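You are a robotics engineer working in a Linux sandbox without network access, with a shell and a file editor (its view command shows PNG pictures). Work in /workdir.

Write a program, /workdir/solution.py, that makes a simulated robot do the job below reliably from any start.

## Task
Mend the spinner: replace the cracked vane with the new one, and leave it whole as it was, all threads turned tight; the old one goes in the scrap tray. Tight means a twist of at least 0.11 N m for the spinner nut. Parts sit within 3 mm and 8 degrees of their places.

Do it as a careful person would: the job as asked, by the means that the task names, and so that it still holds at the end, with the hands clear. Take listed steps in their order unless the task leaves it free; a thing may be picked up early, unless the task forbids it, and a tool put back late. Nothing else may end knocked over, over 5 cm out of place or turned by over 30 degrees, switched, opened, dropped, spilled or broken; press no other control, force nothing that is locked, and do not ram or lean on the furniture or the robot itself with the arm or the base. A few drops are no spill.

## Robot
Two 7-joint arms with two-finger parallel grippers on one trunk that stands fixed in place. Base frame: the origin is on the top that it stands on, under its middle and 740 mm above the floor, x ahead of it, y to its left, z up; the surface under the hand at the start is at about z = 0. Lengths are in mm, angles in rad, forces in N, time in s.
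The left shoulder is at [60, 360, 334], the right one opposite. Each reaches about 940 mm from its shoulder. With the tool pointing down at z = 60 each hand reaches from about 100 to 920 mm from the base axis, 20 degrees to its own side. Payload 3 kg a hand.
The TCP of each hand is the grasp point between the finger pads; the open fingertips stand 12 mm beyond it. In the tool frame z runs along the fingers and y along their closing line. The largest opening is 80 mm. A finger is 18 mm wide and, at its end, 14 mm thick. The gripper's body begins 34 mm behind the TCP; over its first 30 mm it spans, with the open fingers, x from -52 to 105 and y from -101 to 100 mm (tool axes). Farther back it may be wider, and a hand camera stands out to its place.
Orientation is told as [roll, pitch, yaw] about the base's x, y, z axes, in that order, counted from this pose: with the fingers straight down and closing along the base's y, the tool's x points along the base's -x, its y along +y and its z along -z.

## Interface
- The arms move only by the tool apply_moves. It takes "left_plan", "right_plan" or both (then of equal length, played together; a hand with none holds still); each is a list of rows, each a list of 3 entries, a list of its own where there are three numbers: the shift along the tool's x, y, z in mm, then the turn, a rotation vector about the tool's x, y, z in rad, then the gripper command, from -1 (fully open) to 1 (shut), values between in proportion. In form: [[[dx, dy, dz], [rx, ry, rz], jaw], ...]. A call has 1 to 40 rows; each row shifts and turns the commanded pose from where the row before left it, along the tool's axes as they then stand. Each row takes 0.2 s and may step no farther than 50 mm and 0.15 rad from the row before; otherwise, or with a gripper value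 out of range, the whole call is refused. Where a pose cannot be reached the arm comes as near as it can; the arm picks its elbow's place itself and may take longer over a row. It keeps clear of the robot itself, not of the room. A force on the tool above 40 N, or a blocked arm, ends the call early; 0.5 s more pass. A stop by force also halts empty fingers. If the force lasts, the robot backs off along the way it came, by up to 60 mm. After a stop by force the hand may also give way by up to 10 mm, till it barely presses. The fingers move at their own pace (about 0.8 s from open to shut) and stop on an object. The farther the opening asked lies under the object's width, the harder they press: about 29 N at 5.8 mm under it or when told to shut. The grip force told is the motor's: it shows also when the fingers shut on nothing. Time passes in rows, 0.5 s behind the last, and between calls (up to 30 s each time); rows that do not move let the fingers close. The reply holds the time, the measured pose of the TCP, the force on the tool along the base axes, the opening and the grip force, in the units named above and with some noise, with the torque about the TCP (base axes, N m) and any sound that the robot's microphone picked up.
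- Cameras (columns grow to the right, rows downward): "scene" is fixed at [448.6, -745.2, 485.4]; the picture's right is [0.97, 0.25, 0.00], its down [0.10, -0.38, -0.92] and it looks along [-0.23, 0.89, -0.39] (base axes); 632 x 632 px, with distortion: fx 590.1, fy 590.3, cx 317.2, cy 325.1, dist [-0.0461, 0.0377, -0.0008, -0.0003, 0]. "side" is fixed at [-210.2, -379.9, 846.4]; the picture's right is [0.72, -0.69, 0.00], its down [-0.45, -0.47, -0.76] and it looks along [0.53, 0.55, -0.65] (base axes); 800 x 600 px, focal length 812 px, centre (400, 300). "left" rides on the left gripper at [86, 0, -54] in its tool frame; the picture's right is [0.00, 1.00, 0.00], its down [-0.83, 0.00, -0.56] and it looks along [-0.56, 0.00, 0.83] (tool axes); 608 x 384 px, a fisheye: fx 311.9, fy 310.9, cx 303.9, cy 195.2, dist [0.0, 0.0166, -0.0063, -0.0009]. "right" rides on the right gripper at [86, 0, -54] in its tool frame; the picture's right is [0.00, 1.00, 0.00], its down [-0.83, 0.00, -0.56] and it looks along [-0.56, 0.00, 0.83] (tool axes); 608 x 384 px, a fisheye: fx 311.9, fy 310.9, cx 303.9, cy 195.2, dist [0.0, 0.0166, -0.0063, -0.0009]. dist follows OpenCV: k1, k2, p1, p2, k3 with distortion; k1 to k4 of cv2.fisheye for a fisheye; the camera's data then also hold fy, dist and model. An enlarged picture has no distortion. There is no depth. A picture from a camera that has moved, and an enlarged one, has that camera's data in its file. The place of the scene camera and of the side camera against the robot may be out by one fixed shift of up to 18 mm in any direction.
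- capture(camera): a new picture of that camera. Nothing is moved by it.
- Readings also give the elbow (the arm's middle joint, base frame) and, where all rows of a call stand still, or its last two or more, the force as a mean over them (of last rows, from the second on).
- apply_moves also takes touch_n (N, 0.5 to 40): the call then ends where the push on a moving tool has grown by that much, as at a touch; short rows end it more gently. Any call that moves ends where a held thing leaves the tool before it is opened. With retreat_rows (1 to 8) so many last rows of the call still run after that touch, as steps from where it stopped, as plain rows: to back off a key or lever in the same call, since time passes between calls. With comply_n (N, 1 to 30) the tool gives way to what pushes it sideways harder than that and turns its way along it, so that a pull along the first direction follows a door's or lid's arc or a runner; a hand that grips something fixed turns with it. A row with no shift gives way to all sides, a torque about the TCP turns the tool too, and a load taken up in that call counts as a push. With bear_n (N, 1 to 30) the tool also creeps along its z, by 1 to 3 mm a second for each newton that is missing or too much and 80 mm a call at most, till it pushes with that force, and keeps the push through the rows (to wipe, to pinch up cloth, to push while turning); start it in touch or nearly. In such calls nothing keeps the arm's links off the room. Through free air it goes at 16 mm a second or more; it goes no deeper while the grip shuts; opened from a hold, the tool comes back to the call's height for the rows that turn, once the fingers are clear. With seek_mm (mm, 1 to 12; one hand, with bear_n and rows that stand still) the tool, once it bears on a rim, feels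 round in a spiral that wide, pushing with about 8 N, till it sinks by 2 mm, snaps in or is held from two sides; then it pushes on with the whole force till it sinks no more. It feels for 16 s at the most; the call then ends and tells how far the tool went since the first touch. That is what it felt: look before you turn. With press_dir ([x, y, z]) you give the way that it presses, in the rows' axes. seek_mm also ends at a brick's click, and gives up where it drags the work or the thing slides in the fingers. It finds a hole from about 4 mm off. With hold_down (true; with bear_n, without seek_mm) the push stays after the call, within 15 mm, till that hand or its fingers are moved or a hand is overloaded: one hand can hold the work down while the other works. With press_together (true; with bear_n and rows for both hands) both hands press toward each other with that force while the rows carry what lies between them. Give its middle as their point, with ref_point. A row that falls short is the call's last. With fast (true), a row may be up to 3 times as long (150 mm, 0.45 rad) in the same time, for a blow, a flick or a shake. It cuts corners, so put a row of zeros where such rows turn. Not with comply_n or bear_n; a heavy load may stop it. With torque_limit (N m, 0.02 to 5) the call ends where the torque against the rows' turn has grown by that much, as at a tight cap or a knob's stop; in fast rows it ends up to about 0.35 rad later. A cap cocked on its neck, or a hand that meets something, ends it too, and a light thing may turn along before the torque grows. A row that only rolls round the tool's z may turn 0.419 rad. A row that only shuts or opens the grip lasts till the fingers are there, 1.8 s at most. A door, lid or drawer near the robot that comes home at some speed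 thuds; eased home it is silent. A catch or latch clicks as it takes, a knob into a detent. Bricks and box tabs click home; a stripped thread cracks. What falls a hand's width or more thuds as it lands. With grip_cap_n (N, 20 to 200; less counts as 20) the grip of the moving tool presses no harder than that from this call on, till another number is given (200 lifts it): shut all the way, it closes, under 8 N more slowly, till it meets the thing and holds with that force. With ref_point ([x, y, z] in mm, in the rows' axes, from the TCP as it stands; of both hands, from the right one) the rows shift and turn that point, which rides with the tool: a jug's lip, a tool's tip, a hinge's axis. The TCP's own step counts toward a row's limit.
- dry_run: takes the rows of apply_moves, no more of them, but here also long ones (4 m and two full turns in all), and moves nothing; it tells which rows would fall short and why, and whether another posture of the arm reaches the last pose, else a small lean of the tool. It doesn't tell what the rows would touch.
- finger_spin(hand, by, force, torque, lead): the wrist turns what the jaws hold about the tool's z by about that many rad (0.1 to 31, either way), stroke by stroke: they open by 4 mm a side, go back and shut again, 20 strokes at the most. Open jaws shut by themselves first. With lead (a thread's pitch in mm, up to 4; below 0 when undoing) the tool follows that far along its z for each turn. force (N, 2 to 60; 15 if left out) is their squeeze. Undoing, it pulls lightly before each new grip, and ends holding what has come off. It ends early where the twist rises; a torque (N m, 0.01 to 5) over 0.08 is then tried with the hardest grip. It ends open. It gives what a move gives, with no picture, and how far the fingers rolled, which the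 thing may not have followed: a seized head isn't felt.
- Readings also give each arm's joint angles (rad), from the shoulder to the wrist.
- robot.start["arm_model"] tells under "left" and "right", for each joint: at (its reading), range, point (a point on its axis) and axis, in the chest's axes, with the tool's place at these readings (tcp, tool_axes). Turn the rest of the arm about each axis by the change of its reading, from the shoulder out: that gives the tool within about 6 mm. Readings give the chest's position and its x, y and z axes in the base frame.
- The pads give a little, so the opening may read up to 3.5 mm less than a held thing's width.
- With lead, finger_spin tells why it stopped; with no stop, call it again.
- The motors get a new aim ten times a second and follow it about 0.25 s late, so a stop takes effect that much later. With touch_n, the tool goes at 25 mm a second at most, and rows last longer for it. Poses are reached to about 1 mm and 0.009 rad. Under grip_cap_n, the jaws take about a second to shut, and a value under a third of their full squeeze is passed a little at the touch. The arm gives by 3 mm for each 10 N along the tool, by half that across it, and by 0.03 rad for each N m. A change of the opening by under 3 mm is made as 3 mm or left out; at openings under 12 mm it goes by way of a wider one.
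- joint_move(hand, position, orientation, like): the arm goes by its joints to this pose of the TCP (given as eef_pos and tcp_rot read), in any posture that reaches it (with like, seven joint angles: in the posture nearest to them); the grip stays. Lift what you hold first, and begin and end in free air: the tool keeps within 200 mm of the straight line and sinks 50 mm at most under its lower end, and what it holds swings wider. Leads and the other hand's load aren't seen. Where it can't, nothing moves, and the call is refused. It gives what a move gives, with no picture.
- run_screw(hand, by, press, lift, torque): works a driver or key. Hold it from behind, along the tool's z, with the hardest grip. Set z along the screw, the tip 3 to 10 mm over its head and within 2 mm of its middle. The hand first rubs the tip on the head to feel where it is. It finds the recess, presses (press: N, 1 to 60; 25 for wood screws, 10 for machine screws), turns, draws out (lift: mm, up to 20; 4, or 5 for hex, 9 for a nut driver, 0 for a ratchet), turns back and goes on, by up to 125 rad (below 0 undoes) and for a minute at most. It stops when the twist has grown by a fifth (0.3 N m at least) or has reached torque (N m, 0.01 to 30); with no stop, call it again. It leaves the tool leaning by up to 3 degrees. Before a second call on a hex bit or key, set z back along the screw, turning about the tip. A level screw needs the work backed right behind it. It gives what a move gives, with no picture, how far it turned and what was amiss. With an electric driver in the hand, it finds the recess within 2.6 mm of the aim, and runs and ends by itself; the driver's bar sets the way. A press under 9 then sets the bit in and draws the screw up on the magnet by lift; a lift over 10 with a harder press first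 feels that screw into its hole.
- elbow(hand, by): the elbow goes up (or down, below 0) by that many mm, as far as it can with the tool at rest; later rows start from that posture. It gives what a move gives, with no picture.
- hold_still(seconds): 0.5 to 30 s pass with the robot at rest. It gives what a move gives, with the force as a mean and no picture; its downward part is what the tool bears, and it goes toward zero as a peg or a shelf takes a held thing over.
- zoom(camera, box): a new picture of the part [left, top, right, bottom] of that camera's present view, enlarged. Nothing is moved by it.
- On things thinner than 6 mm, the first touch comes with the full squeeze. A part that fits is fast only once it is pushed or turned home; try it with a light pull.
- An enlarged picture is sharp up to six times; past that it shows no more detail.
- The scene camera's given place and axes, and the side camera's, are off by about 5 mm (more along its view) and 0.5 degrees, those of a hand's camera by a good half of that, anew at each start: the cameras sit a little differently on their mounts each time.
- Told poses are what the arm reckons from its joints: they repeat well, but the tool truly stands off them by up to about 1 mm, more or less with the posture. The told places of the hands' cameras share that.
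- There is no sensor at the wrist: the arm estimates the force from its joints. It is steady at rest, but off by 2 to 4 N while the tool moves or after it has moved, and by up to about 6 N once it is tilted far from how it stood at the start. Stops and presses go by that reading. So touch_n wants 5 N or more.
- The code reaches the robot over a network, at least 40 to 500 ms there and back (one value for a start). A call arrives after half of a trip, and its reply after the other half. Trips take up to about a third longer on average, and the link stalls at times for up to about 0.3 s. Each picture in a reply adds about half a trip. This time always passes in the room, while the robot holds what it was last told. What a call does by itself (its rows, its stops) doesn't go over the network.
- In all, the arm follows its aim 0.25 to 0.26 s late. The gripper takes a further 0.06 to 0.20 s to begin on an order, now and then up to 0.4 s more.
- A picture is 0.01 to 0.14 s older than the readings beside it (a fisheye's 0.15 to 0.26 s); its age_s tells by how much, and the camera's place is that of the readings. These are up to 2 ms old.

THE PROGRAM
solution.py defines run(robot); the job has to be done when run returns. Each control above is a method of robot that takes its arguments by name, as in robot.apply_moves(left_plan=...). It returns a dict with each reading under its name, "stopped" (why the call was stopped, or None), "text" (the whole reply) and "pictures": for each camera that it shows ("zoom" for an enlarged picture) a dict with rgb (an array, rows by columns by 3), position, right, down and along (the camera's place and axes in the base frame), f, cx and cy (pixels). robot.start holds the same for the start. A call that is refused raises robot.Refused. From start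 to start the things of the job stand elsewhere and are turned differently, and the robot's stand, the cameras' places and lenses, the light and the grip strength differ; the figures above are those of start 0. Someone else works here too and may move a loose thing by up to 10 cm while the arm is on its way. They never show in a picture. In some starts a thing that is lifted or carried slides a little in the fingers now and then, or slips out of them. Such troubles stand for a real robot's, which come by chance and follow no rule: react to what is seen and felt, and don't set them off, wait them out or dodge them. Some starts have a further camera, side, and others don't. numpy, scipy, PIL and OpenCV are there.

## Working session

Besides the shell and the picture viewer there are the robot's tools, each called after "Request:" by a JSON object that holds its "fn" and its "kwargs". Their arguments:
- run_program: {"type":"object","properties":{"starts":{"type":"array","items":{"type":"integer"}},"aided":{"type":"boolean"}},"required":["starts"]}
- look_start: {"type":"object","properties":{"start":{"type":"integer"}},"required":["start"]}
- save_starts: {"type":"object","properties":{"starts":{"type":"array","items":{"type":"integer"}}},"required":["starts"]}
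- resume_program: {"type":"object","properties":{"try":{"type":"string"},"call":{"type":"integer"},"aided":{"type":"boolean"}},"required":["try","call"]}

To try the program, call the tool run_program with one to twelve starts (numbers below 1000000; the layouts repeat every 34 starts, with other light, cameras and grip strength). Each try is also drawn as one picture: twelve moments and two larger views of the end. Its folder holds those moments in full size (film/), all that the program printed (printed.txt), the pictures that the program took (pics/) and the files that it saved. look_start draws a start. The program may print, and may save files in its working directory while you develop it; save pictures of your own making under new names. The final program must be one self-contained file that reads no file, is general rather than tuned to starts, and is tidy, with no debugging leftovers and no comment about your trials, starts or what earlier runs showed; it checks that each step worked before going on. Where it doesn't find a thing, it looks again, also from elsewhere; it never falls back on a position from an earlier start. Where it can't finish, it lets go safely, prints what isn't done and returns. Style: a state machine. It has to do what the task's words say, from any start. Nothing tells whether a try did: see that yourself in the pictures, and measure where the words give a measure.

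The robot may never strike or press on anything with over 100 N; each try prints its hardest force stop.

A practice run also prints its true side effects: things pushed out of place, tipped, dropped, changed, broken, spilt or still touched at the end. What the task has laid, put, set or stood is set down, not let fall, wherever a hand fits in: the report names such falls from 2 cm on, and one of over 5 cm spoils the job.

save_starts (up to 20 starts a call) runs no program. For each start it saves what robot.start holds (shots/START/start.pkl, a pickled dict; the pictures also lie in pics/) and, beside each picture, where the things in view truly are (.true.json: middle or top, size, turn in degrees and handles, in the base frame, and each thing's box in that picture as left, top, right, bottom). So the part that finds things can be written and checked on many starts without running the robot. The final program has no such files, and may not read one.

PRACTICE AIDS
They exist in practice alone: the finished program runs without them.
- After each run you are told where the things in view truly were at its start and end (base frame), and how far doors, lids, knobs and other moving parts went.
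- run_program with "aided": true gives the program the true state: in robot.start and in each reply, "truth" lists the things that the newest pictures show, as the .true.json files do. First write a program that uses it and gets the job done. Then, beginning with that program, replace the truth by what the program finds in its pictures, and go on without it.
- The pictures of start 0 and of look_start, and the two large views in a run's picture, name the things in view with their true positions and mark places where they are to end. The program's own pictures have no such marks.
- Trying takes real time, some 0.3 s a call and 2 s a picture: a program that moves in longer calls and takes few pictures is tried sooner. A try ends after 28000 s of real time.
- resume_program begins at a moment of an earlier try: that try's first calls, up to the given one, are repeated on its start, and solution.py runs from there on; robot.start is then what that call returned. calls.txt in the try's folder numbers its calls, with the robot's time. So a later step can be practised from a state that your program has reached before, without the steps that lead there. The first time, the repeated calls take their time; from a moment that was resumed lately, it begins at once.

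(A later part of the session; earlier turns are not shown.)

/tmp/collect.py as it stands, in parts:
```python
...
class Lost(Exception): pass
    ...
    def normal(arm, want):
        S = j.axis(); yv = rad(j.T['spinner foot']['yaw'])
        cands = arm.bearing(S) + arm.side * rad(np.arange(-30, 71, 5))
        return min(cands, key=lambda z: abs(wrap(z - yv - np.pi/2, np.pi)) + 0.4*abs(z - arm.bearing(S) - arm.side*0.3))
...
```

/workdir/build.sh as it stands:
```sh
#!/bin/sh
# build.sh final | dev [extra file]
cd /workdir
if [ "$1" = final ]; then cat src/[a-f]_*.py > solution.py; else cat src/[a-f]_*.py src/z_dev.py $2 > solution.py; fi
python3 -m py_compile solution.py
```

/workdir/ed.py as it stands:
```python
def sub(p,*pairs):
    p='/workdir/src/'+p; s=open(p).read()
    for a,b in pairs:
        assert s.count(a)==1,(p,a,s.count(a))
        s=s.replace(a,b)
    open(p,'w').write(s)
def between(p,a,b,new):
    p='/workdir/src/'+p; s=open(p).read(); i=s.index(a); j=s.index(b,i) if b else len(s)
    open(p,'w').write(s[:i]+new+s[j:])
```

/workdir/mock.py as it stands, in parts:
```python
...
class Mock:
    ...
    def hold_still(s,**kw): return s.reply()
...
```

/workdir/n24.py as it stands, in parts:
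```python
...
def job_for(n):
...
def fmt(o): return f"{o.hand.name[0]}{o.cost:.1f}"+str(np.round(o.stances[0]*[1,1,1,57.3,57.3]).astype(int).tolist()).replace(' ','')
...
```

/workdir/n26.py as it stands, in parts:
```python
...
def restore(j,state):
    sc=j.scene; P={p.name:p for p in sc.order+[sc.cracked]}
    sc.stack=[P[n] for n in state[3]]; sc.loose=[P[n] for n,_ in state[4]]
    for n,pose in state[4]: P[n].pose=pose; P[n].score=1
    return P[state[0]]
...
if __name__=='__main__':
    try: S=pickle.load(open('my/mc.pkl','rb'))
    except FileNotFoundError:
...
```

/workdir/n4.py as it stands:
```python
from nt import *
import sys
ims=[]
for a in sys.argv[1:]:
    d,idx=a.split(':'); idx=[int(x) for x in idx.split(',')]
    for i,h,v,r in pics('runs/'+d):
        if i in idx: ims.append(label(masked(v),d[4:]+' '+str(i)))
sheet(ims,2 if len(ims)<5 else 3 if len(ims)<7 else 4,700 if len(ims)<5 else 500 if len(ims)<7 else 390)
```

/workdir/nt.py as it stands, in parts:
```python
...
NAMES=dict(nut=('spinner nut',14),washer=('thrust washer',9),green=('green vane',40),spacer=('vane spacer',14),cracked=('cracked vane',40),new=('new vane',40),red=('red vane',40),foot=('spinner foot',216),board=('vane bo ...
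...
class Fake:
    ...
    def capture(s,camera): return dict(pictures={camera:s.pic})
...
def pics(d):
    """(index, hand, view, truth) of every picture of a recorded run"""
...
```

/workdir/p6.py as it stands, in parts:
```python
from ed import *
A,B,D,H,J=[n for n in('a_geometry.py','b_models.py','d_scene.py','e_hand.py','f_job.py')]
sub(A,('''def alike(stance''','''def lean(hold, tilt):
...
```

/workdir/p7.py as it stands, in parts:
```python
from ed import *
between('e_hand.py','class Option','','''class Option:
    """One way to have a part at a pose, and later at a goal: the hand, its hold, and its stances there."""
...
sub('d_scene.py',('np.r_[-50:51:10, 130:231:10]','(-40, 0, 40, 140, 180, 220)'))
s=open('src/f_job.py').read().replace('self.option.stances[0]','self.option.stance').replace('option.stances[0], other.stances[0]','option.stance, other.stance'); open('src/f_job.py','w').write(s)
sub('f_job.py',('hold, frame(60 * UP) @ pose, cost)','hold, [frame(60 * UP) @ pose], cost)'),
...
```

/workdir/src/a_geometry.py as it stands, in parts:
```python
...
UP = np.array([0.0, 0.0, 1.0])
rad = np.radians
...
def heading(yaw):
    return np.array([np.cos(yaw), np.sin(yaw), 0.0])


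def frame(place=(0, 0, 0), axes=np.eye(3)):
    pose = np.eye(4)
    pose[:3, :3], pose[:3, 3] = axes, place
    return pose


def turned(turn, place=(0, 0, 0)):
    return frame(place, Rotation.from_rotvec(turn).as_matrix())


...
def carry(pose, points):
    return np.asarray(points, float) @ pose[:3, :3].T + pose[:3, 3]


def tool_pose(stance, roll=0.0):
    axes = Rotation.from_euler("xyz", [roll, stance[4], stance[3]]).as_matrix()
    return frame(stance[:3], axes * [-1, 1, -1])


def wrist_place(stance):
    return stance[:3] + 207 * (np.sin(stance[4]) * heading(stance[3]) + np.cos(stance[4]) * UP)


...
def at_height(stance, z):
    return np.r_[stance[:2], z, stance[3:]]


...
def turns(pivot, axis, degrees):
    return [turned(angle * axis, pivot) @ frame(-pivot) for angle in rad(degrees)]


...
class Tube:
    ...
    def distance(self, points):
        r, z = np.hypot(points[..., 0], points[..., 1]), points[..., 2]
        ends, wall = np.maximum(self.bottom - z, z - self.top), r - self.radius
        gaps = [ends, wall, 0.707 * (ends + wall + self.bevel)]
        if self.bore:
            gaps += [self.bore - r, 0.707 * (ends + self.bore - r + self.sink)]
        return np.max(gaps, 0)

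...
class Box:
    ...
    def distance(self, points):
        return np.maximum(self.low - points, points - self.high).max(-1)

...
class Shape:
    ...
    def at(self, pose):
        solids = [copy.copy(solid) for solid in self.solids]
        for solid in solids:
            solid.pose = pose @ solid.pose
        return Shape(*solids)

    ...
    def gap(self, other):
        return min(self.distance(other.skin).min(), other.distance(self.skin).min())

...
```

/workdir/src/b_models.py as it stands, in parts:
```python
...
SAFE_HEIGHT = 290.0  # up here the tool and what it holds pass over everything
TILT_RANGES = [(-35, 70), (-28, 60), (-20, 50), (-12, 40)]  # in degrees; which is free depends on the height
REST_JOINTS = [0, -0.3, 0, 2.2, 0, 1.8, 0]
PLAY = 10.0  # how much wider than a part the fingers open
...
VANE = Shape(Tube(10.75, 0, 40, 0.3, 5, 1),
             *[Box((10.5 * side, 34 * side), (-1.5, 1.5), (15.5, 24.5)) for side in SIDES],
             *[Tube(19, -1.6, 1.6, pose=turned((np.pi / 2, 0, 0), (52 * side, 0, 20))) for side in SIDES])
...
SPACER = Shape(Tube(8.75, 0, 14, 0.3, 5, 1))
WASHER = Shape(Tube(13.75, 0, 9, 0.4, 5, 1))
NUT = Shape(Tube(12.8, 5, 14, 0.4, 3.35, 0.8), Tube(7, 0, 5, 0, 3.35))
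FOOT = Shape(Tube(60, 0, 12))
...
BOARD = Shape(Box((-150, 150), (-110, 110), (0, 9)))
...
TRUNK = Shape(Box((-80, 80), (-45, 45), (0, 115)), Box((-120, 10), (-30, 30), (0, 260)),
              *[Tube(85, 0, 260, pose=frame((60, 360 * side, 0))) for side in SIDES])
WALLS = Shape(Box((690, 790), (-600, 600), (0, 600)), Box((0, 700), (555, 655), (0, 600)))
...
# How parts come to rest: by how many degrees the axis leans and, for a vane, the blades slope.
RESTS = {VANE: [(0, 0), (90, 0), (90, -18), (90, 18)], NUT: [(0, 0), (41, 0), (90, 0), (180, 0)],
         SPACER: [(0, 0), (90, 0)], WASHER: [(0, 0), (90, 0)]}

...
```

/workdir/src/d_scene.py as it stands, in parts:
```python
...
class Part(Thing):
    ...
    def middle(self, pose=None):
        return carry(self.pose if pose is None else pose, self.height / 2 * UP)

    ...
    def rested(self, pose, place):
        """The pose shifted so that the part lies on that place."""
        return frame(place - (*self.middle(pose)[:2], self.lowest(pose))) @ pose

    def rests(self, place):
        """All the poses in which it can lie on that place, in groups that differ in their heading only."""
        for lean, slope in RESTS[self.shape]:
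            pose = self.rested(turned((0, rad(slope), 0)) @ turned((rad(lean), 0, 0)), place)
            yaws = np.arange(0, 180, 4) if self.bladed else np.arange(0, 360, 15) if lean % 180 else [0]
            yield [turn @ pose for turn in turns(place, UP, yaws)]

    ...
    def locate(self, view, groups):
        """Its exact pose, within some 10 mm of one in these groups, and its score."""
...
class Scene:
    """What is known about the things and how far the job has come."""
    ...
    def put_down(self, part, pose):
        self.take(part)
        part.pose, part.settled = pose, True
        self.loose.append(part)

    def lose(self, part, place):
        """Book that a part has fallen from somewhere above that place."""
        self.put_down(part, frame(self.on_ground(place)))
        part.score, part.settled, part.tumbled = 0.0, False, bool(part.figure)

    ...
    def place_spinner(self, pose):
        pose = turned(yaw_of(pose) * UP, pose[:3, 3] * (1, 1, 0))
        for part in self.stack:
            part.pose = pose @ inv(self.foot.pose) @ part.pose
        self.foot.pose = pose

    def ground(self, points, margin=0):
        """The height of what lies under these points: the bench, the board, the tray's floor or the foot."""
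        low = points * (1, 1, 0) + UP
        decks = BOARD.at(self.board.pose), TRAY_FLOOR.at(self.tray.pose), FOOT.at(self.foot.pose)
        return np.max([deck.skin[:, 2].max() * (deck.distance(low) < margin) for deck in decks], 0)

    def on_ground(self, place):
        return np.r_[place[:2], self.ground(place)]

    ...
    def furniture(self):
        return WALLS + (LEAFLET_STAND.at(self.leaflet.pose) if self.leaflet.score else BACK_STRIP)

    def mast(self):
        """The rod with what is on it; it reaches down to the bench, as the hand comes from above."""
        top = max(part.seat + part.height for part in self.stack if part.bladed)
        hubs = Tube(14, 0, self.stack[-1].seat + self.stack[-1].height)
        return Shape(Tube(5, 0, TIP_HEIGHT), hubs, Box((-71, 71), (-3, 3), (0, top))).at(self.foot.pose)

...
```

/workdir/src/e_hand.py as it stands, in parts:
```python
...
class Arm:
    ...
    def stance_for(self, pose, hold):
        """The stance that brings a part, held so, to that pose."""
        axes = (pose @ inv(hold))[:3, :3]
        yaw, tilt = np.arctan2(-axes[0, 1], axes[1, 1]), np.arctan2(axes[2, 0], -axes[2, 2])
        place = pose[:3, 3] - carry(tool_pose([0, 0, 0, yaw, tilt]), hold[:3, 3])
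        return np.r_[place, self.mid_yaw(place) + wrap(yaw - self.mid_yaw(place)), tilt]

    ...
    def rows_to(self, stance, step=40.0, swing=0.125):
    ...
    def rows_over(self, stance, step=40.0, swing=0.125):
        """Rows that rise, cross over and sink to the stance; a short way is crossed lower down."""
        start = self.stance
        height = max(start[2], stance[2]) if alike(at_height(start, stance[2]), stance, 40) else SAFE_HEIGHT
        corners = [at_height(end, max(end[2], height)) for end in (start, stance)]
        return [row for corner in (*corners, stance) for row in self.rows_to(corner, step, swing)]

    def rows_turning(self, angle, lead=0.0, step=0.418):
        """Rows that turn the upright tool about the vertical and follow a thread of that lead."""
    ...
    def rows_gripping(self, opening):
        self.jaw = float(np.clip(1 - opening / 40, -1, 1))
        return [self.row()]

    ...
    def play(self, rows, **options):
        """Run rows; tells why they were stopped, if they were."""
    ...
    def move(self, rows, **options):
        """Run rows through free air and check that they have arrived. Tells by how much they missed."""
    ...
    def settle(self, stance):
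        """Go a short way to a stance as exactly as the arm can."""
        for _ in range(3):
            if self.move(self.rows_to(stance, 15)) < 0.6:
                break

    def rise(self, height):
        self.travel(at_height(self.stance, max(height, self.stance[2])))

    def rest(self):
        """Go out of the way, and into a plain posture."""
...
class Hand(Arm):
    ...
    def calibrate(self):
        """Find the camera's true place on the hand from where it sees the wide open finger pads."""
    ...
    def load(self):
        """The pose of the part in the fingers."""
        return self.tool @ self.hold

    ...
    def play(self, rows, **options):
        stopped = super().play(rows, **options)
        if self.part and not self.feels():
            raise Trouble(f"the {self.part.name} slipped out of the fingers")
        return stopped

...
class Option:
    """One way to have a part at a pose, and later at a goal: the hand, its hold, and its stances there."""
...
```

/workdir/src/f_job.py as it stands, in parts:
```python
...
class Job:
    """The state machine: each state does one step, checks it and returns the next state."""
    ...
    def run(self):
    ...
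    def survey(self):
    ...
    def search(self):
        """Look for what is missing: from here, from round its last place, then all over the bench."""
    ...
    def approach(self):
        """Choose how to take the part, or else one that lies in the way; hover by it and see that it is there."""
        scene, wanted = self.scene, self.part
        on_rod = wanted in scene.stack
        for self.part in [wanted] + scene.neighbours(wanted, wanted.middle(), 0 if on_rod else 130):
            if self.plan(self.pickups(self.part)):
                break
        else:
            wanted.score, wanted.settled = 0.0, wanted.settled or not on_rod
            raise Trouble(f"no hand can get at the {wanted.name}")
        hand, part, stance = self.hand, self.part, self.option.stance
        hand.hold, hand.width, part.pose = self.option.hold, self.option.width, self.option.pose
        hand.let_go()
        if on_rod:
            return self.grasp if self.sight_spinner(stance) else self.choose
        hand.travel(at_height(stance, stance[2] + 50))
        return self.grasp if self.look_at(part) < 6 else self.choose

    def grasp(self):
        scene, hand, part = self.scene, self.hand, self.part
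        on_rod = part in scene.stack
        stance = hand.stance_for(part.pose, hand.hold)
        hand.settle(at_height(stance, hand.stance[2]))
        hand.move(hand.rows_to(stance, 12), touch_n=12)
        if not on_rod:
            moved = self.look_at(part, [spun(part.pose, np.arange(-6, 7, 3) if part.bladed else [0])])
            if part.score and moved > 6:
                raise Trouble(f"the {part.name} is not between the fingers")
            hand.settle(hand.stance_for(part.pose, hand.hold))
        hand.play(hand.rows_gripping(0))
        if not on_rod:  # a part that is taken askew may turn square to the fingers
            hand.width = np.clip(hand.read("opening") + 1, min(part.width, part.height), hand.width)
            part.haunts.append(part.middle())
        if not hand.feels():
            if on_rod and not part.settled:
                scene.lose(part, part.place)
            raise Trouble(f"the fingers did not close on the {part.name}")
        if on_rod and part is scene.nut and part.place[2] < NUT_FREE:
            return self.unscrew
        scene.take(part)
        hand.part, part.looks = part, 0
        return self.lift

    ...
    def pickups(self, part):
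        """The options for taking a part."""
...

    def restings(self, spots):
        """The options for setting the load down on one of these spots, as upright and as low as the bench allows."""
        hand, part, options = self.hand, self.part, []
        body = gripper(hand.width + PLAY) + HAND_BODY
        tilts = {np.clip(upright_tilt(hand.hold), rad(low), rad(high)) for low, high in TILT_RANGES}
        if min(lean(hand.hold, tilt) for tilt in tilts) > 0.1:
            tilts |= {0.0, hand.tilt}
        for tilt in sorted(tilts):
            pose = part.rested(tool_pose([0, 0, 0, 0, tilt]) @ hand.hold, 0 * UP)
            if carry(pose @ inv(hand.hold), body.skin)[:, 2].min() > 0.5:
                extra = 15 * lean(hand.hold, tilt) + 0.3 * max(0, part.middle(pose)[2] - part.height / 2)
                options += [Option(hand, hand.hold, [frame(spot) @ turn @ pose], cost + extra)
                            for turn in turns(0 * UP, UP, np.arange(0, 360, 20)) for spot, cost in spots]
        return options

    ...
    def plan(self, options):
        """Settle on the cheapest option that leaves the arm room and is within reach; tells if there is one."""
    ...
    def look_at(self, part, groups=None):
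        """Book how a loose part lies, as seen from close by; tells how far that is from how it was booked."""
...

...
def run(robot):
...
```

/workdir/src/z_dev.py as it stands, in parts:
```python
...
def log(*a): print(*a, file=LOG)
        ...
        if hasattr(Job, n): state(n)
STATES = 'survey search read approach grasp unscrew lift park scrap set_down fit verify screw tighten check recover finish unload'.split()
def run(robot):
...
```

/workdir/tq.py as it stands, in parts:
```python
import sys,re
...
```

View /workdir/my/s1.png

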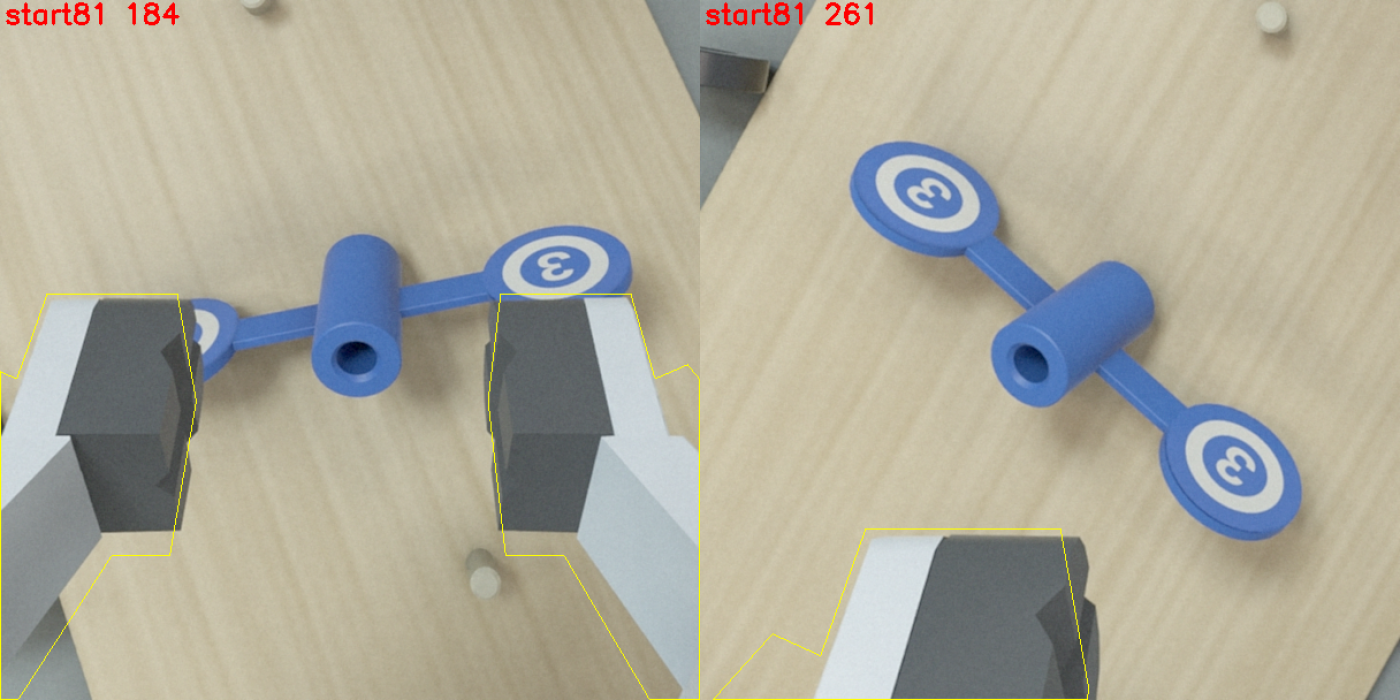

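```bash
cd /workdir && rm -f my/s1.png; python3 tq.py 022_start83 'stopped in row 5' 7 0 1 | cut -c1-200;  python3 tq.py 022_start83 'stopped in row 5' 1 0 12 | grep '^#' | cut -c1-100 | uniq | head -14; grep -E 'match vane board|leaflet' runs/022_start83/log.txt | head -3 | cut -c1-140; python3 n4.py 022_start83:192,230
```

```text
...
plan ('left' 33.1 [[448 206 17 -180 30]])
#206 l [257.2 4.7 290.1] [0.0 0.593 -1.053] F [-1.4 -2.4 -1.0] o 32.4
#207 l [448.0 206.4 66.2] [0.0 0.529 3.136] F [2.4 -1.7 -1.7] o 32.4
@208 locate new [406.2 207.2 9.5] y89.6 t90.4 ERR [0.2 -0.9 -0.6] true tilt 90 score 0.35 sh [0.37 0.37 0.43]
== grasp new
#209 l [445.3 207.6 66.6] [-0.002 0.518 3.136] F [2.0 -2.1 -1.9] o 32.4
#210 l [445.4 207.5 66.5] [-0.002 0.518 3.136] F [1.9 -2.0 -1.9] o 32.4
#211 l [445.3 206.7 24.3] [-0.005 0.51 3.126] F [1.5 -2.0 0.3] o 32.4  ['stopped in row 5: changed by
#210 l [445.4 207.5 66.5] [-0.002 0.518 3.136] F [1.9 -2.0 -1.9] o 32.4
#211 l [445.3 206.7 24.3] [-0.005 0.51 3.126] F [1.5 -2.0 0.3] o 32.4  ['stopped in row 5: changed b
#221 l [445.7 206.6 65.9] [-0.002 0.525 3.138] F [0.9 -2.0 -2.2] o 32.4
#222 l [444.8 207.3 24.2] [-0.005 0.524 3.137] F [1.2 -2.3 -0.8] o 32.4  ['stopped in row 5: changed
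#233 l [447.8 207.4 65.0] [0.0 -0.21 -0.002] F [1.0 -1.9 -0.9] o 32.4
#234 l [446.5 207.7 22.9] [0.004 -0.209 -0.002] F [-0.2 -0.9 1.4] o 32.4  ['stopped in row 5: change
#287 l [447.4 207.7 64.8] [0.003 -0.206 -0.002] F [-0.2 -1.1 -2.0] o 32.4
#288 l [447.7 207.6 23.0] [-0.005 -0.204 0.0] F [1.7 -0.7 -0.2] o 32.4  ['stopped in row 5: changed 
#301 l [445.5 207.1 67.1] [0.005 0.498 3.138] F [2.2 -1.5 -2.0] o 32.4
#302 l [446.0 207.0 24.2] [0.004 0.491 3.131] F [1.4 -1.8 -0.1] o 32.4  ['stopped in row 5: changed 
#313 l [447.7 207.8 65.3] [0.003 -0.215 0.0] F [0.9 -2.3 -2.0] o 32.4
#314 l [446.5 208.4 22.6] [0.007 -0.213 0.0] F [-0.6 -0.7 1.4] o 32.7  ['stopped in row 5: changed b
   @5 leaflet [465.2, 78.0, 0.0] y1.6 t0.0 ERR [0.1, 1.4, 0.0] -0.4 0.7402597402597403 sh [0.74]
   @7 match vane board [304.9, 343.6, 0.0] y1.7 t0.0 ERR [-1.1, 4.6, 0.0] -0.3 score 0.66 sh [0.27, 0.24, 0.97]
```

View /workdir/my/s1.png

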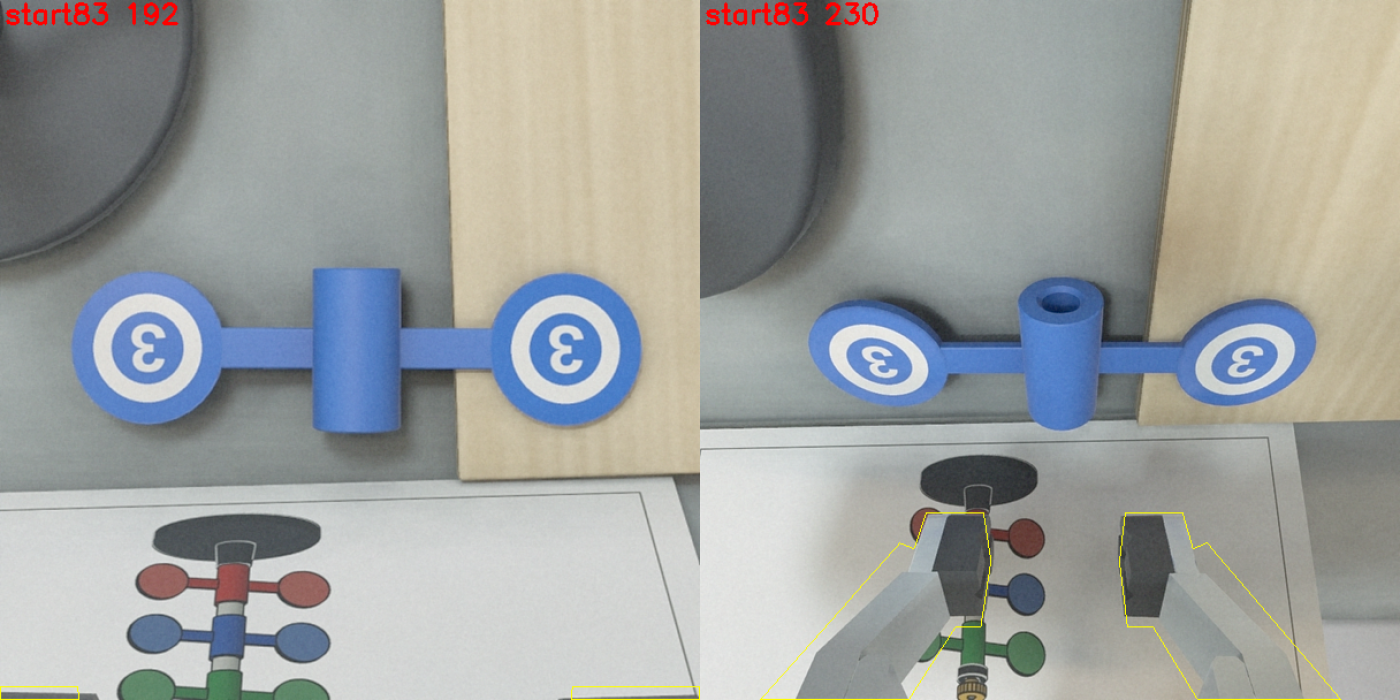

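```bash
cd /workdir && cat nt.py | tail -n +5; cat data.py | head -60
```

```text
np.set_printoptions(suppress=True,linewidth=200)
def bgr(v,gamma=.7): return np.ascontiguousarray((255*(v.pic['rgb'][:,:,::-1]/255.)**gamma).astype(np.uint8))
def draw(v,pts,col=(0,0,255),im=None,r=16):
    im=bgr(v) if im is None else im
    for u in np.clip(v.pixels(pts),-1e4,1e4): cv2.circle(im,(int(u[0]*16),int(u[1]*16)),r,col,-1,cv2.LINE_AA,4)
    return im
def sheet(ims,cols,w,out='/workdir/my/s1.png'):
    rows=[]
    for i in range(0,len(ims),cols):
        r=[cv2.resize(x,(w,int(x.shape[0]*w/x.shape[1])),interpolation=cv2.INTER_AREA) for x in ims[i:i+cols]]
        row=np.zeros((max(x.shape[0] for x in r),w*cols,3),np.uint8)
        for k,x in enumerate(r): row[:x.shape[0],k*w:k*w+w]=x
        rows.append(row)
    cv2.imwrite(out,np.vstack(rows))
def label(im,t,s=.8): cv2.putText(im,t,(4,int(26*s)),0,s,(0,0,255),2 if s>.6 else 1); return im
def masked(v):
    im=bgr(v); c,_=cv2.findContours(np.uint8(v.clear<1),cv2.RETR_LIST,cv2.CHAIN_APPROX_NONE); cv2.drawContours(im,c,-1,(0,255,255),1); return im
def show(v,shape,pose,im=None,r=14): return draw(v,carry(pose,v.outline(shape,pose)[0]),im=masked(v) if im is None else im,r=r)
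NAMES=dict(nut=('spinner nut',14),washer=('thrust washer',9),green=('green vane',40),spacer=('vane spacer',14),cracked=('cracked vane',40),new=('new vane',40),red=('red vane',40),foot=('spinner foot',216),board=('vane board',24),tray=('scrap tray',8),leaflet=('spinner leaflet',266))
def truth(r,part):
    t=r['truth'][NAMES[part][0]]; p=turned(rad(t['yaw'])*UP,np.array(t['centre'])-NAMES[part][1]/2*UP)
    if part in('board','leaflet'): p=p@turned([0,0,np.pi/2])
    return p@frame([-96,0,0]) if part=='leaflet' else p
class Fake:
    def __init__(s,d):
        s.start=pickle.load(open(f"/workdir/shots/{int(d.split('start')[1])}/start.pkl",'rb'))
    def capture(s,camera): return dict(pictures={camera:s.pic})
    def zoom(s,camera,box): return dict(pictures={'zoom':s.pic})
_H={}
def hands(d):
    if d not in _H:
        f=Fake(d); _H[d]={}
        for r in load(d,'^start'):
            h=_H[d][r['arm']]=Hand(f,r['arm']); f.pic=r['pic']; h.calibrate()
    return _H[d]
def handat(r):
    h=hands(os.path.dirname(r['file']))[r['arm']]; h.robot.pic=r['pic']; h.part=None
    e=Rotation.from_matrix(r['R']*[-1,1,-1]).as_euler('xyz')
    h.adopt(dict(h.reply,**{h.name+'_eef_pos':r['p'],h.name+'_tcp_rot':e,h.name+'_opening':r['opening']})); return h
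def view(r): return handat(r).look()
def err(p,T,per=np.pi): return [*(p-T)[:2,3],np.degrees(wrap(yaw_of(p)-yaw_of(T),per))]
def record(d):
    out=[]
    with open(d+'/rec.pkl','rb') as f:
        while True:
            try: n,kw,r=pickle.load(f)
            except (EOFError,pickle.UnpicklingError): return out
            r['pictures']={k:dict(p,rgb=cv2.imdecode(p['rgb'],1)) for k,p in r['pictures'].items()}; out.append((n,kw,r))
class End(Exception): pass
class Replay:
    class Refused(Exception): pass
    def __init__(s,d): s.rec=record(d); s.start=s.rec[0][2]; s.i=0
    def __getattr__(s,name):
        def call(**kw):
            s.i+=1
            if s.i>=len(s.rec): raise End('out of record')
            n,k,r=s.rec[s.i]
            if n!=name: raise End(f'diverged at {s.i}: {name} for {n}')
            return r
        return call
def truths(rec,upto=None):
    T={}
    for n,k,r in rec[:upto]:
        for t in r.get('truth',[]):
            nm=t['name']
            if nm=='scrap': t=dict(t,centre=t['top'],tilt=0); nm='scrap tray'
            elif nm=='scrap tray': continue
            if nm=='vane spacer' and abs(t['centre'][2]-89)<2.5: continue
            T[nm]=t
    return dict(truth=T)
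def pics(d):
    """(index, hand, view, truth) of every picture of a recorded run"""
    rp=Replay(d); f=Fake.__new__(Fake); f.start=rp.start; H={n:Hand(f,n) for n in('left','right')}
    for i,(n,kw,r) in enumerate(rp.rec):
        for h in H.values():
            if h.name+'_eef_pos' in r: h.adopt(r)
        if n in('capture','zoom'):
            h=H[kw['camera']]; f.pic=list(r['pictures'].values())[0]
            if not h.calibrated: h.calibrate(); continue
            yield i,h,h.picture(),truths(rp.rec,i+1)
import pickle,glob,os,re,numpy as np
def runs(pat='01[01]'): return [d for d in sorted(glob.glob(f'/workdir/runs/{pat}_start*')) if len(glob.glob(d+'/d*.pkl'))>20]
def load(d,pat):
    for f in sorted(glob.glob(d+'/d*.pkl')):
        if re.search(pat,os.path.basename(f)[5:-4]):
            r=pickle.load(open(f,'rb')); r['file']=f; r['name']=f.split('start',1)[1][:-4]; yield r
```

```bash
cd /workdir && cat > n30.py <<'EOF'
from nt import *
import sys,re
OLD=list(RESTS[VANE]); NEW=OLD+[(30,0),(-30,0),(65,0),(-65,0)]
rng=np.random.default_rng(1); out=[]
for d in sorted(glob.glob('runs/02[02]_start*'))[int(sys.argv[1])::2]:
    want={}
    for l in open(d+'/log.txt'):
        m=re.search(r'@(\d+) locate (new|green|cracked) vane .*ERR \[([^\]]*)\]',l)
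        if m and np.hypot(*eval(m[3])[:2])<15: want[int(m[1])]=m[2]
    keys=list(want); keys=set(keys if d[-2:] in('81','89') else keys[::3])
    for i,h,v,r in pics(d):
        if i not in keys: continue
        t=r['truth'][NAMES[want[i]][0]]; sc=Scene(); p=getattr(sc,want[i]); c=np.array(t['centre'],float)
        low=20*abs(np.cos(rad(t['tilt'])))+10.75*np.sin(rad(t['tilt'])); g=min((0,4,9,12),key=lambda z:abs(c[2]-low-z))
        if d[-2:]=='81' and t['tilt']>20: g=9
        place=np.r_[c[:2]+rng.normal(0,4,2),g]; res=[]
        for R in (OLD,NEW):
            RESTS[VANE]=R; p.pose=frame((0,0,0)); t0=time.time(); pose,score=p.locate(v,p.rests(place))
            tilt=np.degrees(np.arccos(np.clip(pose[2,2],-1,1)))
            res+=[min(abs(tilt-t['tilt']),abs(180-tilt-t['tilt'])),norm((p.middle(pose)-c)[:2]),score,time.time()-t0]
        out.append((d[5:],i,t['tilt'],*res))
pickle.dump(out,open(f'my/n30_{sys.argv[1]}.pkl','wb'))
EOF
(python3 n30.py 0 & python3 n30.py 1; wait); python3 - <<'EOF'
import pickle,numpy as np
o=pickle.load(open('my/n30_0.pkl','rb'))+pickle.load(open('my/n30_1.pkl','rb'))
a=np.array([x[2:] for x in o]); print(len(a),'time',a[:,4].mean(),a[:,8].mean())
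for k,n in ((1,'old'),(5,'new')): print(n,'good',((a[:,k]<8)&(a[:,k+1]<5)&(a[:,k+2]>0)).sum(),'wrong',(((a[:,k]>=8)|(a[:,k+1]>=5))&(a[:,k+2]>0)).sum(),'unseen',(a[:,k+2]==0).sum())
for x in o:
    if abs(x[3]-x[7])>4 or (x[5]>0)!=(x[9]>0): print(x[:3],np.round(x[3:6],2),np.round(x[7:10],2))
EOF
```

```text
173 time 0.9946531105592761 1.5410006225453636
old good 135 wrong 14 unseen 24
new good 154 wrong 10 unseen 9
('020_start78', 365, 90) [0.29 3.69 0.26] [10.78  2.36  0.3 ]
('022_start81', 184, 29) [55.77  0.86  0.  ] [0.3  1.54 0.51]
('022_start81', 190, 29) [23.54  3.77  0.  ] [3.32 1.79 0.26]
('022_start81', 196, 29) [26.61  1.73  0.  ] [0.27 1.9  0.72]
('022_start81', 202, 29) [26.63  1.39  0.  ] [0.02 1.53 0.73]
('022_start81', 207, 29) [56.26  1.51  0.  ] [0.13 0.45 0.75]
('022_start81', 217, 29) [53.01  0.53  0.  ] [4.16 0.54 0.34]
('022_start81', 223, 29) [25.39  1.91  0.  ] [0.37 1.64 0.69]
('022_start81', 229, 29) [57.99  1.23  0.  ] [2.86 2.23 0.  ]
('022_start81', 261, 29) [22.65  1.73  0.  ] [0.24 1.41 0.7 ]
('022_start81', 267, 29) [58.48  1.71  0.  ] [0.31 0.65 0.53]
('022_start81', 271, 29) [23.28  2.61  0.  ] [0.29 1.51 0.7 ]
('022_start89', 183, 116) [25.26  1.09  0.  ] [0.19 0.43 0.44]
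('022_start89', 189, 116) [8.21 3.58 0.26] [0.25 2.02 0.57]
('022_start89', 194, 116) [17.82  9.84  0.  ] [0.45 0.74 0.52]
('022_start89', 198, 116) [8.83 3.45 0.33] [0.38 1.48 0.58]
('022_start89', 206, 116) [59.23  3.8   0.  ] [0.47 2.47 0.66]
('022_start89', 212, 116) [9.03 3.58 0.24] [0.1  1.46 0.53]
('022_start89', 223, 116) [12.44  1.2   0.35] [0.12 1.2  0.66]
('022_start89', 230, 116) [58.99  4.52  0.  ] [0.46 2.24 0.66]
('022_start89', 263, 116) [16.89  1.32  0.3 ] [0.16 0.88 0.66]
('022_start89', 269, 116) [59.24  4.16  0.  ] [0.5  2.26 0.67]
```

```bash
cd /workdir && python3 - <<'EOF'
from ed import *
sub('b_models.py',
 ("""RESTS = {VANE: [(0, 0), (90, 0), (90, -18), (90, 18)], NUT: [(0, 0), (41, 0), (90, 0), (180, 0)],
         SPACER: [(0, 0), (90, 0)], WASHER: [(0, 0), (90, 0)]}""",
  """RESTS = {VANE: [(0, 0), (90, 0), (90, -18), (90, 18), (30, 0), (-30, 0), (65, 0), (-65, 0)],
         NUT: [(0, 0), (41, 0), (90, 0), (180, 0)], SPACER: [(0, 0), (90, 0)], WASHER: [(0, 0), (90, 0)]}"""))
sub('e_hand.py',
 ("""        corners = [at_height(end, max(end[2], height)) for end in (start, stance)]
""","""        corners = [at_height(end, max(end[2], height)) for end in (start, stance)]
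        if height == SAFE_HEIGHT and min(WALLS.distance(wrist_place(way)) for way in np.linspace(*corners, 9)) < 55:
            corners[1:1] = [np.r_[corner[:4], 0] for corner in corners]  # by a wall the hand crosses upright
"""))
sub('f_job.py',
 ("""            if self.plan(self.pickups(self.part)):
""","""            if self.plan(self.pickups(self.part) + self.drags(self.part)):
"""),
 ("""        return self.grasp if self.look_at(part) < 6 else self.choose

""","""        if self.look_at(part) > 6:
            return self.choose
        return self.grasp if hand.width > 0 else self.drag

    def drag(self):
        \"\"\"Draw the part out into the open under the tips of the shut fingers, and seek it anew.\"\"\"
        hand, part = self.hand, self.part
        stance, way = hand.stance_for(part.pose, hand.hold), np.diff(self.option.stances, axis=0)[0]
        hand.settle(at_height(stance, hand.stance[2]))
        hand.move(hand.rows_to(at_height(stance, stance[2] + 5), 12), touch_n=12)
        hand.play(hand.rows_to(at_height(stance, stance[2] - 6), 3), touch_n=6)
        stance = at_height(hand.stance, hand.stance[2] - 2)
        hand.play(hand.rows_to(stance) + hand.rows_to(stance + way, 5))
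        hand.rise(stance[2] + 60)
        part.haunts.append(part.middle())
        part.looks = 0
        self.scene.lose(part, part.middle() + way[:3])
        return self.choose

"""),
 ("""    def restings(self, spots):
""","""    def drags(self, part):
        \"\"\"The options for drawing a loose part to where it has more room; they cost more than any easy pickup.\"\"\"
        scene, options = self.scene, []
        if part in scene.stack or len(part.haunts) > 8:
            return options
        obstacles = scene.obstacles(part) + TRUNK
        ledges = BOARD.at(scene.board.pose) + FOOT.at(scene.foot.pose)
        above = np.r_[part.middle()[:2], carry(part.pose, part.hub.skin)[:, 2].max() + 15]
        holds = [inv(tool_pose([*above, yaw, tilt])) @ part.pose for yaw in BEARINGS for tilt in rad([0, 25, 45, 60])]
        for goal in (frame(70 * heading(way)) @ part.pose for way in BEARINGS):
            shape = part.shape.at(frame(2 * UP) @ goal)
            if shape.gap(obstacles) > 5 and (shape.skin[:, 2] > scene.ground(shape.skin)).all():
                cost = 45 - 0.2 * min(70, (obstacles + ledges).distance(part.middle(goal)))
                options += [Option(hand, hold, [part.pose, goal], cost, -PLAY) for hold in holds for hand in self.hands]
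        return options

    def restings(self, spots):
"""),
 ("for turn in turns(0 * UP, UP, np.arange(0, 360, 20)) for spot","for turn in turns(0 * UP, UP, np.degrees(BEARINGS)) for spot"))
sub('f_job.py',("np.degrees(BEARINGS)","np.arange(0, 360, 20)"))
sub('b_models.py',("REST_JOINTS =","BEARINGS = rad(np.arange(0, 360, 20))\nREST_JOINTS ="))
sub('z_dev.py',("approach grasp","approach drag grasp"))
EOF
./build.sh final; cat > n31.py <<'EOF'
from n26 import *
S=pickle.load(open('my/mc.pkl','rb')); k=int(sys.argv[1]); J={}; C=collections.Counter(); t0=time.time()
bad=[int(x) for l in open(f'my/mc{k}.txt') if l.startswith('bad') for x in l.split()[1].split(',')]
for i in bad:
    n,s,pose,kind=S[i]; j=J[n]=J.get(n) or job_for(n); sc=j.scene; p=j.part=restore(j,s); sc.put_down(p,pose); p.score=1
    res='nodrag'
    for step in range(2):
        if not j.plan(j.drags(p)): break
        goal=j.option.poses[1]; p.pose=p.rested(goal,sc.on_ground(p.middle(goal))); res='stuck'
        if j.plan(j.pickups(p)): res=f'ok{step}'; break
    C[res]+=1
    if res[:2]!='ok': print(i,p.name,kind,p.middle().round(),'rod',norm((p.middle()-sc.foot.place)[:2]).round(),res)
print(C,time.time()-t0)
EOF
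(python3 n31.py 0 > my/a0.txt & python3 n31.py 1 > my/a1.txt; wait); cat my/a0.txt my/a1.txt
```

```text
34 green vane up [129.  52.  32.] rod 55.0 nodrag
44 new vane up [231. 122.  32.] rod 34.0 nodrag
64 nut stuck [284.  48.  25.] rod 25.0 nodrag
70 cracked vane up [305.   1.  32.] rod 27.0 nodrag
92 spacer lying [242. 109.  21.] rod 54.0 nodrag
94 washer stuck [ 95. -25.  14.] rod 145.0 nodrag
102 washer up [195.   5.  16.] rod 28.0 nodrag
110 spacer stuck [209.  10.  21.] rod 23.0 nodrag
134 washer up [191.  17.  16.] rod 55.0 nodrag
148 green vane up [248.  52.  32.] rod 34.0 nodrag
166 washer down [204. 199.   5.] rod 80.0 nodrag
170 nut down [158.  52.   7.] rod 75.0 nodrag
172 washer down [168.  85.  16.] rod 40.0 nodrag
178 washer stuck [194. 107.  26.] rod 25.0 nodrag
184 washer up [358.  76.  16.] rod 59.0 nodrag
190 washer up [ 470. -118.    4.] rod 260.0 nodrag
222 washer up [208.  -1.  16.] rod 28.0 nodrag
258 green vane up [136.   3.  32.] rod 29.0 nodrag
262 nut lying [199. 107.  25.] rod 36.0 nodrag
274 new vane up [237.  98.  32.] rod 26.0 nodrag
288 nut up [294.  96.   7.] rod 79.0 nodrag
306 washer up [380.  92.  16.] rod 38.0 nodrag
352 nut up [289.  66.   7.] rod 84.0 nodrag
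384 nut stuck [307.  65.  13.] rod 71.0 nodrag
386 spacer stuck [367.   8.  21.] rod 59.0 nodrag
430 nut stuck [187.  76.  25.] rod 25.0 nodrag
440 washer up [164.  77.  16.] rod 52.0 nodrag
456 green vane lying [171.  89.  23.] rod 41.0 nodrag
464 spacer up [214.  23.  19.] rod 29.0 nodrag
466 nut stuck [211.  76.  25.] rod 59.0 nodrag
468 nut stuck [198.   2.  25.] rod 24.0 nodrag
476 nut stuck [128.  38.  25.] rod 59.0 nodrag
Counter({'nodrag': 32, 'ok0': 3}) 354.3343143463135
3 cracked vane up [260.  84.  32.] rod 39.0 nodrag
11 nut up [269. 157.  19.] rod 35.0 nodrag
13 washer up [290.  80.  16.] rod 52.0 nodrag
35 nut stuck [93. 70. 25.] rod 60.0 nodrag
39 nut stuck [137. 165.  25.] rod 60.0 nodrag
51 spacer up [236. 124.  19.] rod 35.0 nodrag
53 green vane up [236.  45.  32.] rod 44.0 nodrag
61 nut up [307.   3.  19.] rod 26.0 nodrag
73 nut stuck [288.  49.  25.] rod 25.0 nodrag
105 green vane up [176.  62.  32.] rod 41.0 nodrag
139 nut up [192.  37.  19.] rod 35.0 nodrag
163 nut stuck [167. 183.  25.] rod 60.0 nodrag
181 washer up [333.  58.  16.] rod 40.0 nodrag
193 washer down [ 498. -125.    5.] rod 284.0 nodrag
207 green vane down [253.   3.  32.] rod 28.0 nodrag
215 spacer stuck [453. -16.   9.] rod 173.0 nodrag
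273 washer stuck [227.  19.  26.] rod 59.0 nodrag
301 nut lying [325.  94.  25.] rod 24.0 nodrag
305 washer up [323. 152.  16.] rod 50.0 nodrag
309 washer lying [389.  94.  26.] rod 46.0 nodrag
317 spacer down [382. 113.  19.] rod 38.0 nodrag
353 washer up [387.  -1.  16.] rod 36.0 nodrag
381 nut up [342. -21.  19.] rod 36.0 nodrag
389 nut lying [306. -61.  25.] rod 55.0 nodrag
419 nut down [346.  90.  19.] rod 31.0 nodrag
445 washer up [196. 146.  16.] rod 38.0 nodrag
Counter({'nodrag': 26, 'ok0': 2}) 285.697158575058
```

```bash
cd /workdir && cat > xr0.py <<'EOF'


def EXPERIMENT(spy):
    st = dict(spy.hold_still(seconds=.5)); st['pictures'] = {n: spy.capture(camera=n)['pictures'][n] for n in ('left', 'right')}
    spy.start = st; job = Job(spy); sc = job.scene
    for h in job.hands:
        h.play(h.rows_gripping(80)); h.rest()
    sc.stack = [getattr(sc, n) for n in STACK]; sc.loose = []
    job.calibrate(); job.survey()
    for n, (x, y, z, yaw) in PARKED.items():
        p = getattr(sc, n); sc.put_down(p, turned(rad(yaw) * UP, (x, y, z - p.height / 2))); p.score = 1
    sc.lose(getattr(sc, LOST[0]), np.array([*LOST[1:], 0.]))
    job.calibrate = job.choose; job.run()
EOF
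(cat xr0.py; echo "STACK=['red']; LOST=('new',426,208); PARKED=dict(spacer=(424,400,16,0),green=(201,74,20,-130),washer=(201,148,5,0),nut=(226,1,7,0),cracked=(345,-205,24,-60))") > xr.py; ./build.sh dev xr.py; grep -E '^#19[0-3] ' runs/022_start83/log.txt | cut -c1-80;  grep -E '^#18[0-4] ' runs/022_start89/log.txt | cut -c1-80
```

```text
#190 366.0 l [448.3, 206.3, 290.0] [0.003, 0.593, 0.0] F [-2.3, -0.3, -0.2] M -0
#193 370.7 l [448.2, 206.3, 290.0] [0.003, 0.593, 0.0] F [-2.3, -0.3, -0.3] M -0
#180 366.4 r [209.3, 115.1, 273.1] [0.0, 0.78, 0.621] F [0.9, 0.5, -0.7] M 0.31 
```

Request:
{"fn": "resume_program", "kwargs": {"try": "022_start83", "call": 192, "aided": true}}

```text
start 83: the program ran to its end; ended at 814 s after 213 calls; force stops 0; side effects: none; picture: runs/023_start83/film.png
truly, at the start (base frame, mm): spinner foot middle [345.0, 107.0, 108.0], turned -53.0 degrees; red vane middle [345.0, 107.0, 62.0], turned -53.0 degrees; vane spacer middle [345.0, 107.0, 89.0], turned -53.0 degrees; new vane middle [306.0, 338.0, 29.0], turned -88.0 degrees; vane spacer middle [345.0, 107.0, 143.0], turned -53.0 degrees; green vane middle [345.0, 107.0, 170.0], turned -53.0 degrees; thrust washer middle [345.0, 107.0, 194.0], turned -53.0 degrees; spinner nut middle [345.0, 107.0, 208.0], turned -53.0 degrees; cracked vane middle [345.0, 107.0, 116.0], turned -53.0 degrees; scrap top [342.0, -209.0, 4.0], turned -87.0 degrees; spinner leaflet middle [561.0, 80.0, 133.0], turned -88.0 degrees
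truly, at the end (base frame, mm): spinner foot middle [346.0, 107.0, 108.0], turned -52.0 degrees; red vane middle [346.0, 107.0, 62.0], turned -52.0 degrees; vane spacer middle [346.0, 107.0, 89.0], turned -52.0 degrees; new vane middle [426.0, 208.0, 10.0], turned -90.0 degrees; vane spacer middle [423.0, 400.0, 16.0], turned -10.0 degrees; green vane middle [201.0, 74.0, 20.0], turned -130.0 degrees; thrust washer middle [201.0, 148.0, 5.0], turned -20.0 degrees; spinner nut middle [226.0, 1.0, 7.0], turned -22.0 degrees; cracked vane middle [345.0, -205.0, 24.0], turned -60.0 degrees; scrap top [342.0, -209.0, 4.0], turned -87.0 degrees; vane board middle [303.0, 340.0, 12.0], turned -89.0 degrees; scrap tray middle [342.0, -209.0, 15.0], turned -87.0 degrees
 at the new vane
approach: no hand can get at the new vane
approach: no hand can get at the new vane
approach: no hand can get at the new vane
grasp: stopped in row 5 (left hand): the force on the tool changed by as much as was asked; the commanded pose now lies on the row's line, as far along as the tool got
grasp: stopped in row 5 (left hand): the force on the tool changed by as much as was asked; the commanded pose now lies on the row's line, as far along as the tool got
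grasp: stopped in row 5 (left hand): the force on the tool changed by as much as was asked; the commanded pose now lies on the row's line, as far along as the tool got
grasp: stopped in row 5 (left hand): the force on the tool changed by as much as was asked; the commanded pose now lies on the row's line, as far along as the tool got
grasp: stopped in row 5 (left hand): the force on the tool changed by as much as was asked; the commanded pose now lies on the row's line, as far along as the tool got
grasp: stopped in row 5 (left hand): the force on the tool changed by as much as was asked; the commanded pose now lies on the row's line, as far along as the tool got
approach: no hand can get at the new vane
approach: no hand can get at the new vane
approach: no hand can get at the new vane
grasp: stopped in row 5 (left hand): the force on the tool changed by as much as was asked; the commanded pose now lies on the row's line, as far along as the tool got
grasp: stopped in row 5 (left hand): the force on the tool changed by as much as was asked; the commanded pose now lies on the row's line, as far along as the tool got
grasp: stopped in row 5 (left hand): the force on the tool changed by as much as was asked; the commanded pose now lies on the row's line, as far along as the tool got
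grasp: stopped in row 5 (left hand): the force on the tool changed by as much as was asked; the commanded pose now lies on the row's line, as far along as the tool got
approach: no hand can get at the new vane
grasp: stopped in row 5 (left hand): the force on the tool changed by as much as was asked; the commanded pose now lies on the row's line, as far along as the tool got
grasp: stopped in row 5 (left hand): the force on the tool changed by as much as was asked; the commanded pose now lies on the row's line, as far along as the tool got
Not done: the new vane is not in its place; the spacer is not in its place; the green vane is not in its place; the washer is not in its place; the nut is not screwed tight
```

```bash
cd /workdir && grep -E 'plan \(' runs/023_start83/log.txt | grep -v ' 290,' | cut -c1-100 | head -14; cat > n32.py <<'EOF'
from n26 import *
j=job_for(15); sc=j.scene; sc.stack=[sc.red]; sc.loose=[]
for n,(x,y,z,yaw) in dict(spacer=(424,400,16,0),green=(201,74,20,-130),washer=(201,148,5,0),nut=(226,1,7,0),cracked=(345,-205,24,-60)).items():
    p=getattr(sc,n); sc.put_down(p,turned(rad(yaw)*UP,(x,y,z-p.height/2))); p.score=1
sc.place_spinner(turned(rad(-52)*UP,(346,107,0))); sc.board.pose=turned(rad(2)*UP,(305,343,0)); sc.leaflet.pose=turned(rad(2)*UP,(465,78,0)); sc.leaflet.score=1; sc.tray.pose=turned(rad(3)*UP,(342,-209,0))
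p=j.part=sc.new; sc.put_down(p,p.rested(turned(rad(90)*UP)@turned((np.pi/2,0,0)),np.array([426,208,0.]))); p.score=1
o=j.drags(p); print(len(o),sum(x.cost<np.inf for x in o)); print(j.plan(o) and fmt(j.option))
print(BOARD.at(sc.board.pose).skin[:8].round())
EOF
python3 n32.py
```

```text
   plan ('left', 17.9, [[447, 211, 76, 0, 15]])
   plan ('left', 33.2, [[448, 206, 17, -180, 30]])
   plan ('left', 36.7, [[445, 207, 17, -180, 30]])
   plan ('left', 26.3, [[446, 207, 15, 0, -12]])
   plan ('left', 45.9, [[447, 208, 17, -180, 30]])
   plan ('left', 29.4, [[446, 207, 15, -1, -12]])
   plan ('left', 45.2, [[447, 208, 16, 0, -25]])
   plan ('left', 60.1, [[448, 208, 17, -180, 30]])
   plan ('left', 53.4, [[446, 207, 15, 0, -12]])
   plan ('left', 82.0, [[446, 208, 17, -180, 30]])
   plan ('left', 74.3, [[446, 207, 15, 0, -12]])
   plan ('left', 108.0, [[448, 207, 17, -180, 30]])
   plan ('left', 101.4, [[446, 207, 15, 0, -12]])
0 0
False
[[159. 228.   0.]
 [159. 228.   9.]
 [151. 448.   0.]
 [151. 448.   9.]
 [459. 238.   0.]
 [459. 238.   9.]
 [451. 458.   0.]
 [451. 458.   9.]]
```

```bash
cd /workdir && cat >> n32.py <<'EOF'
obs=sc.obstacles(p)+TRUNK
for w in BEARINGS[8:16]:
    sh=p.shape.at(frame(2*UP)@frame(70*heading(w))@p.pose); print(round(np.degrees(w)),round(sh.gap(obs),1),(sh.skin[:,2]-sc.ground(sh.skin)).min().round(1),round(sh.gap(sc.furniture()),1),round(sh.gap(sc.mast()),1))
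EOF
python3 n32.py | tail -8
```

```text
160 34.1 -6.5 66.6 34.1
180 16.1 -0.9 70.9 16.1
200 -4.1 -0.9 68.0 -4.1
220 -6.3 -10.0 58.5 -6.3
240 6.3 -10.0 43.3 6.3
260 19.2 -10.0 24.4 19.2
280 4.0 2.0 4.0 38.4
300 -14.1 2.0 -14.1 61.5
```

```bash
cd /workdir && cp src/f_job.py old/f_job_drag.py && python3 - <<'EOF'
from ed import *
sub('f_job.py',("self.pickups(self.part) + self.drags(self.part)","self.pickups(self.part)"))
between('f_job.py',"        if self.look_at(part) > 6:\n","    def grasp(self)","        return self.grasp if self.look_at(part) < 6 else self.choose\n\n")
between('f_job.py',"    def drags(self","    def restings(self","")
sub('b_models.py',("BEARINGS = rad(np.arange(0, 360, 20))\n",""))
EOF
diff old/src6/f_job.py src/f_job.py | grep -c '^[<>]'; (cat xr0.py; echo "STACK=['red']; LOST=('new',320,308); PARKED=dict(spacer=(426,375,16,0),green=(350,127,20,-100),washer=(314,187,14,0),nut=(201,-75,7,0),cracked=(346,-163,24,-50))") > xr.py; ./build.sh dev xr.py
```

```text
27
```

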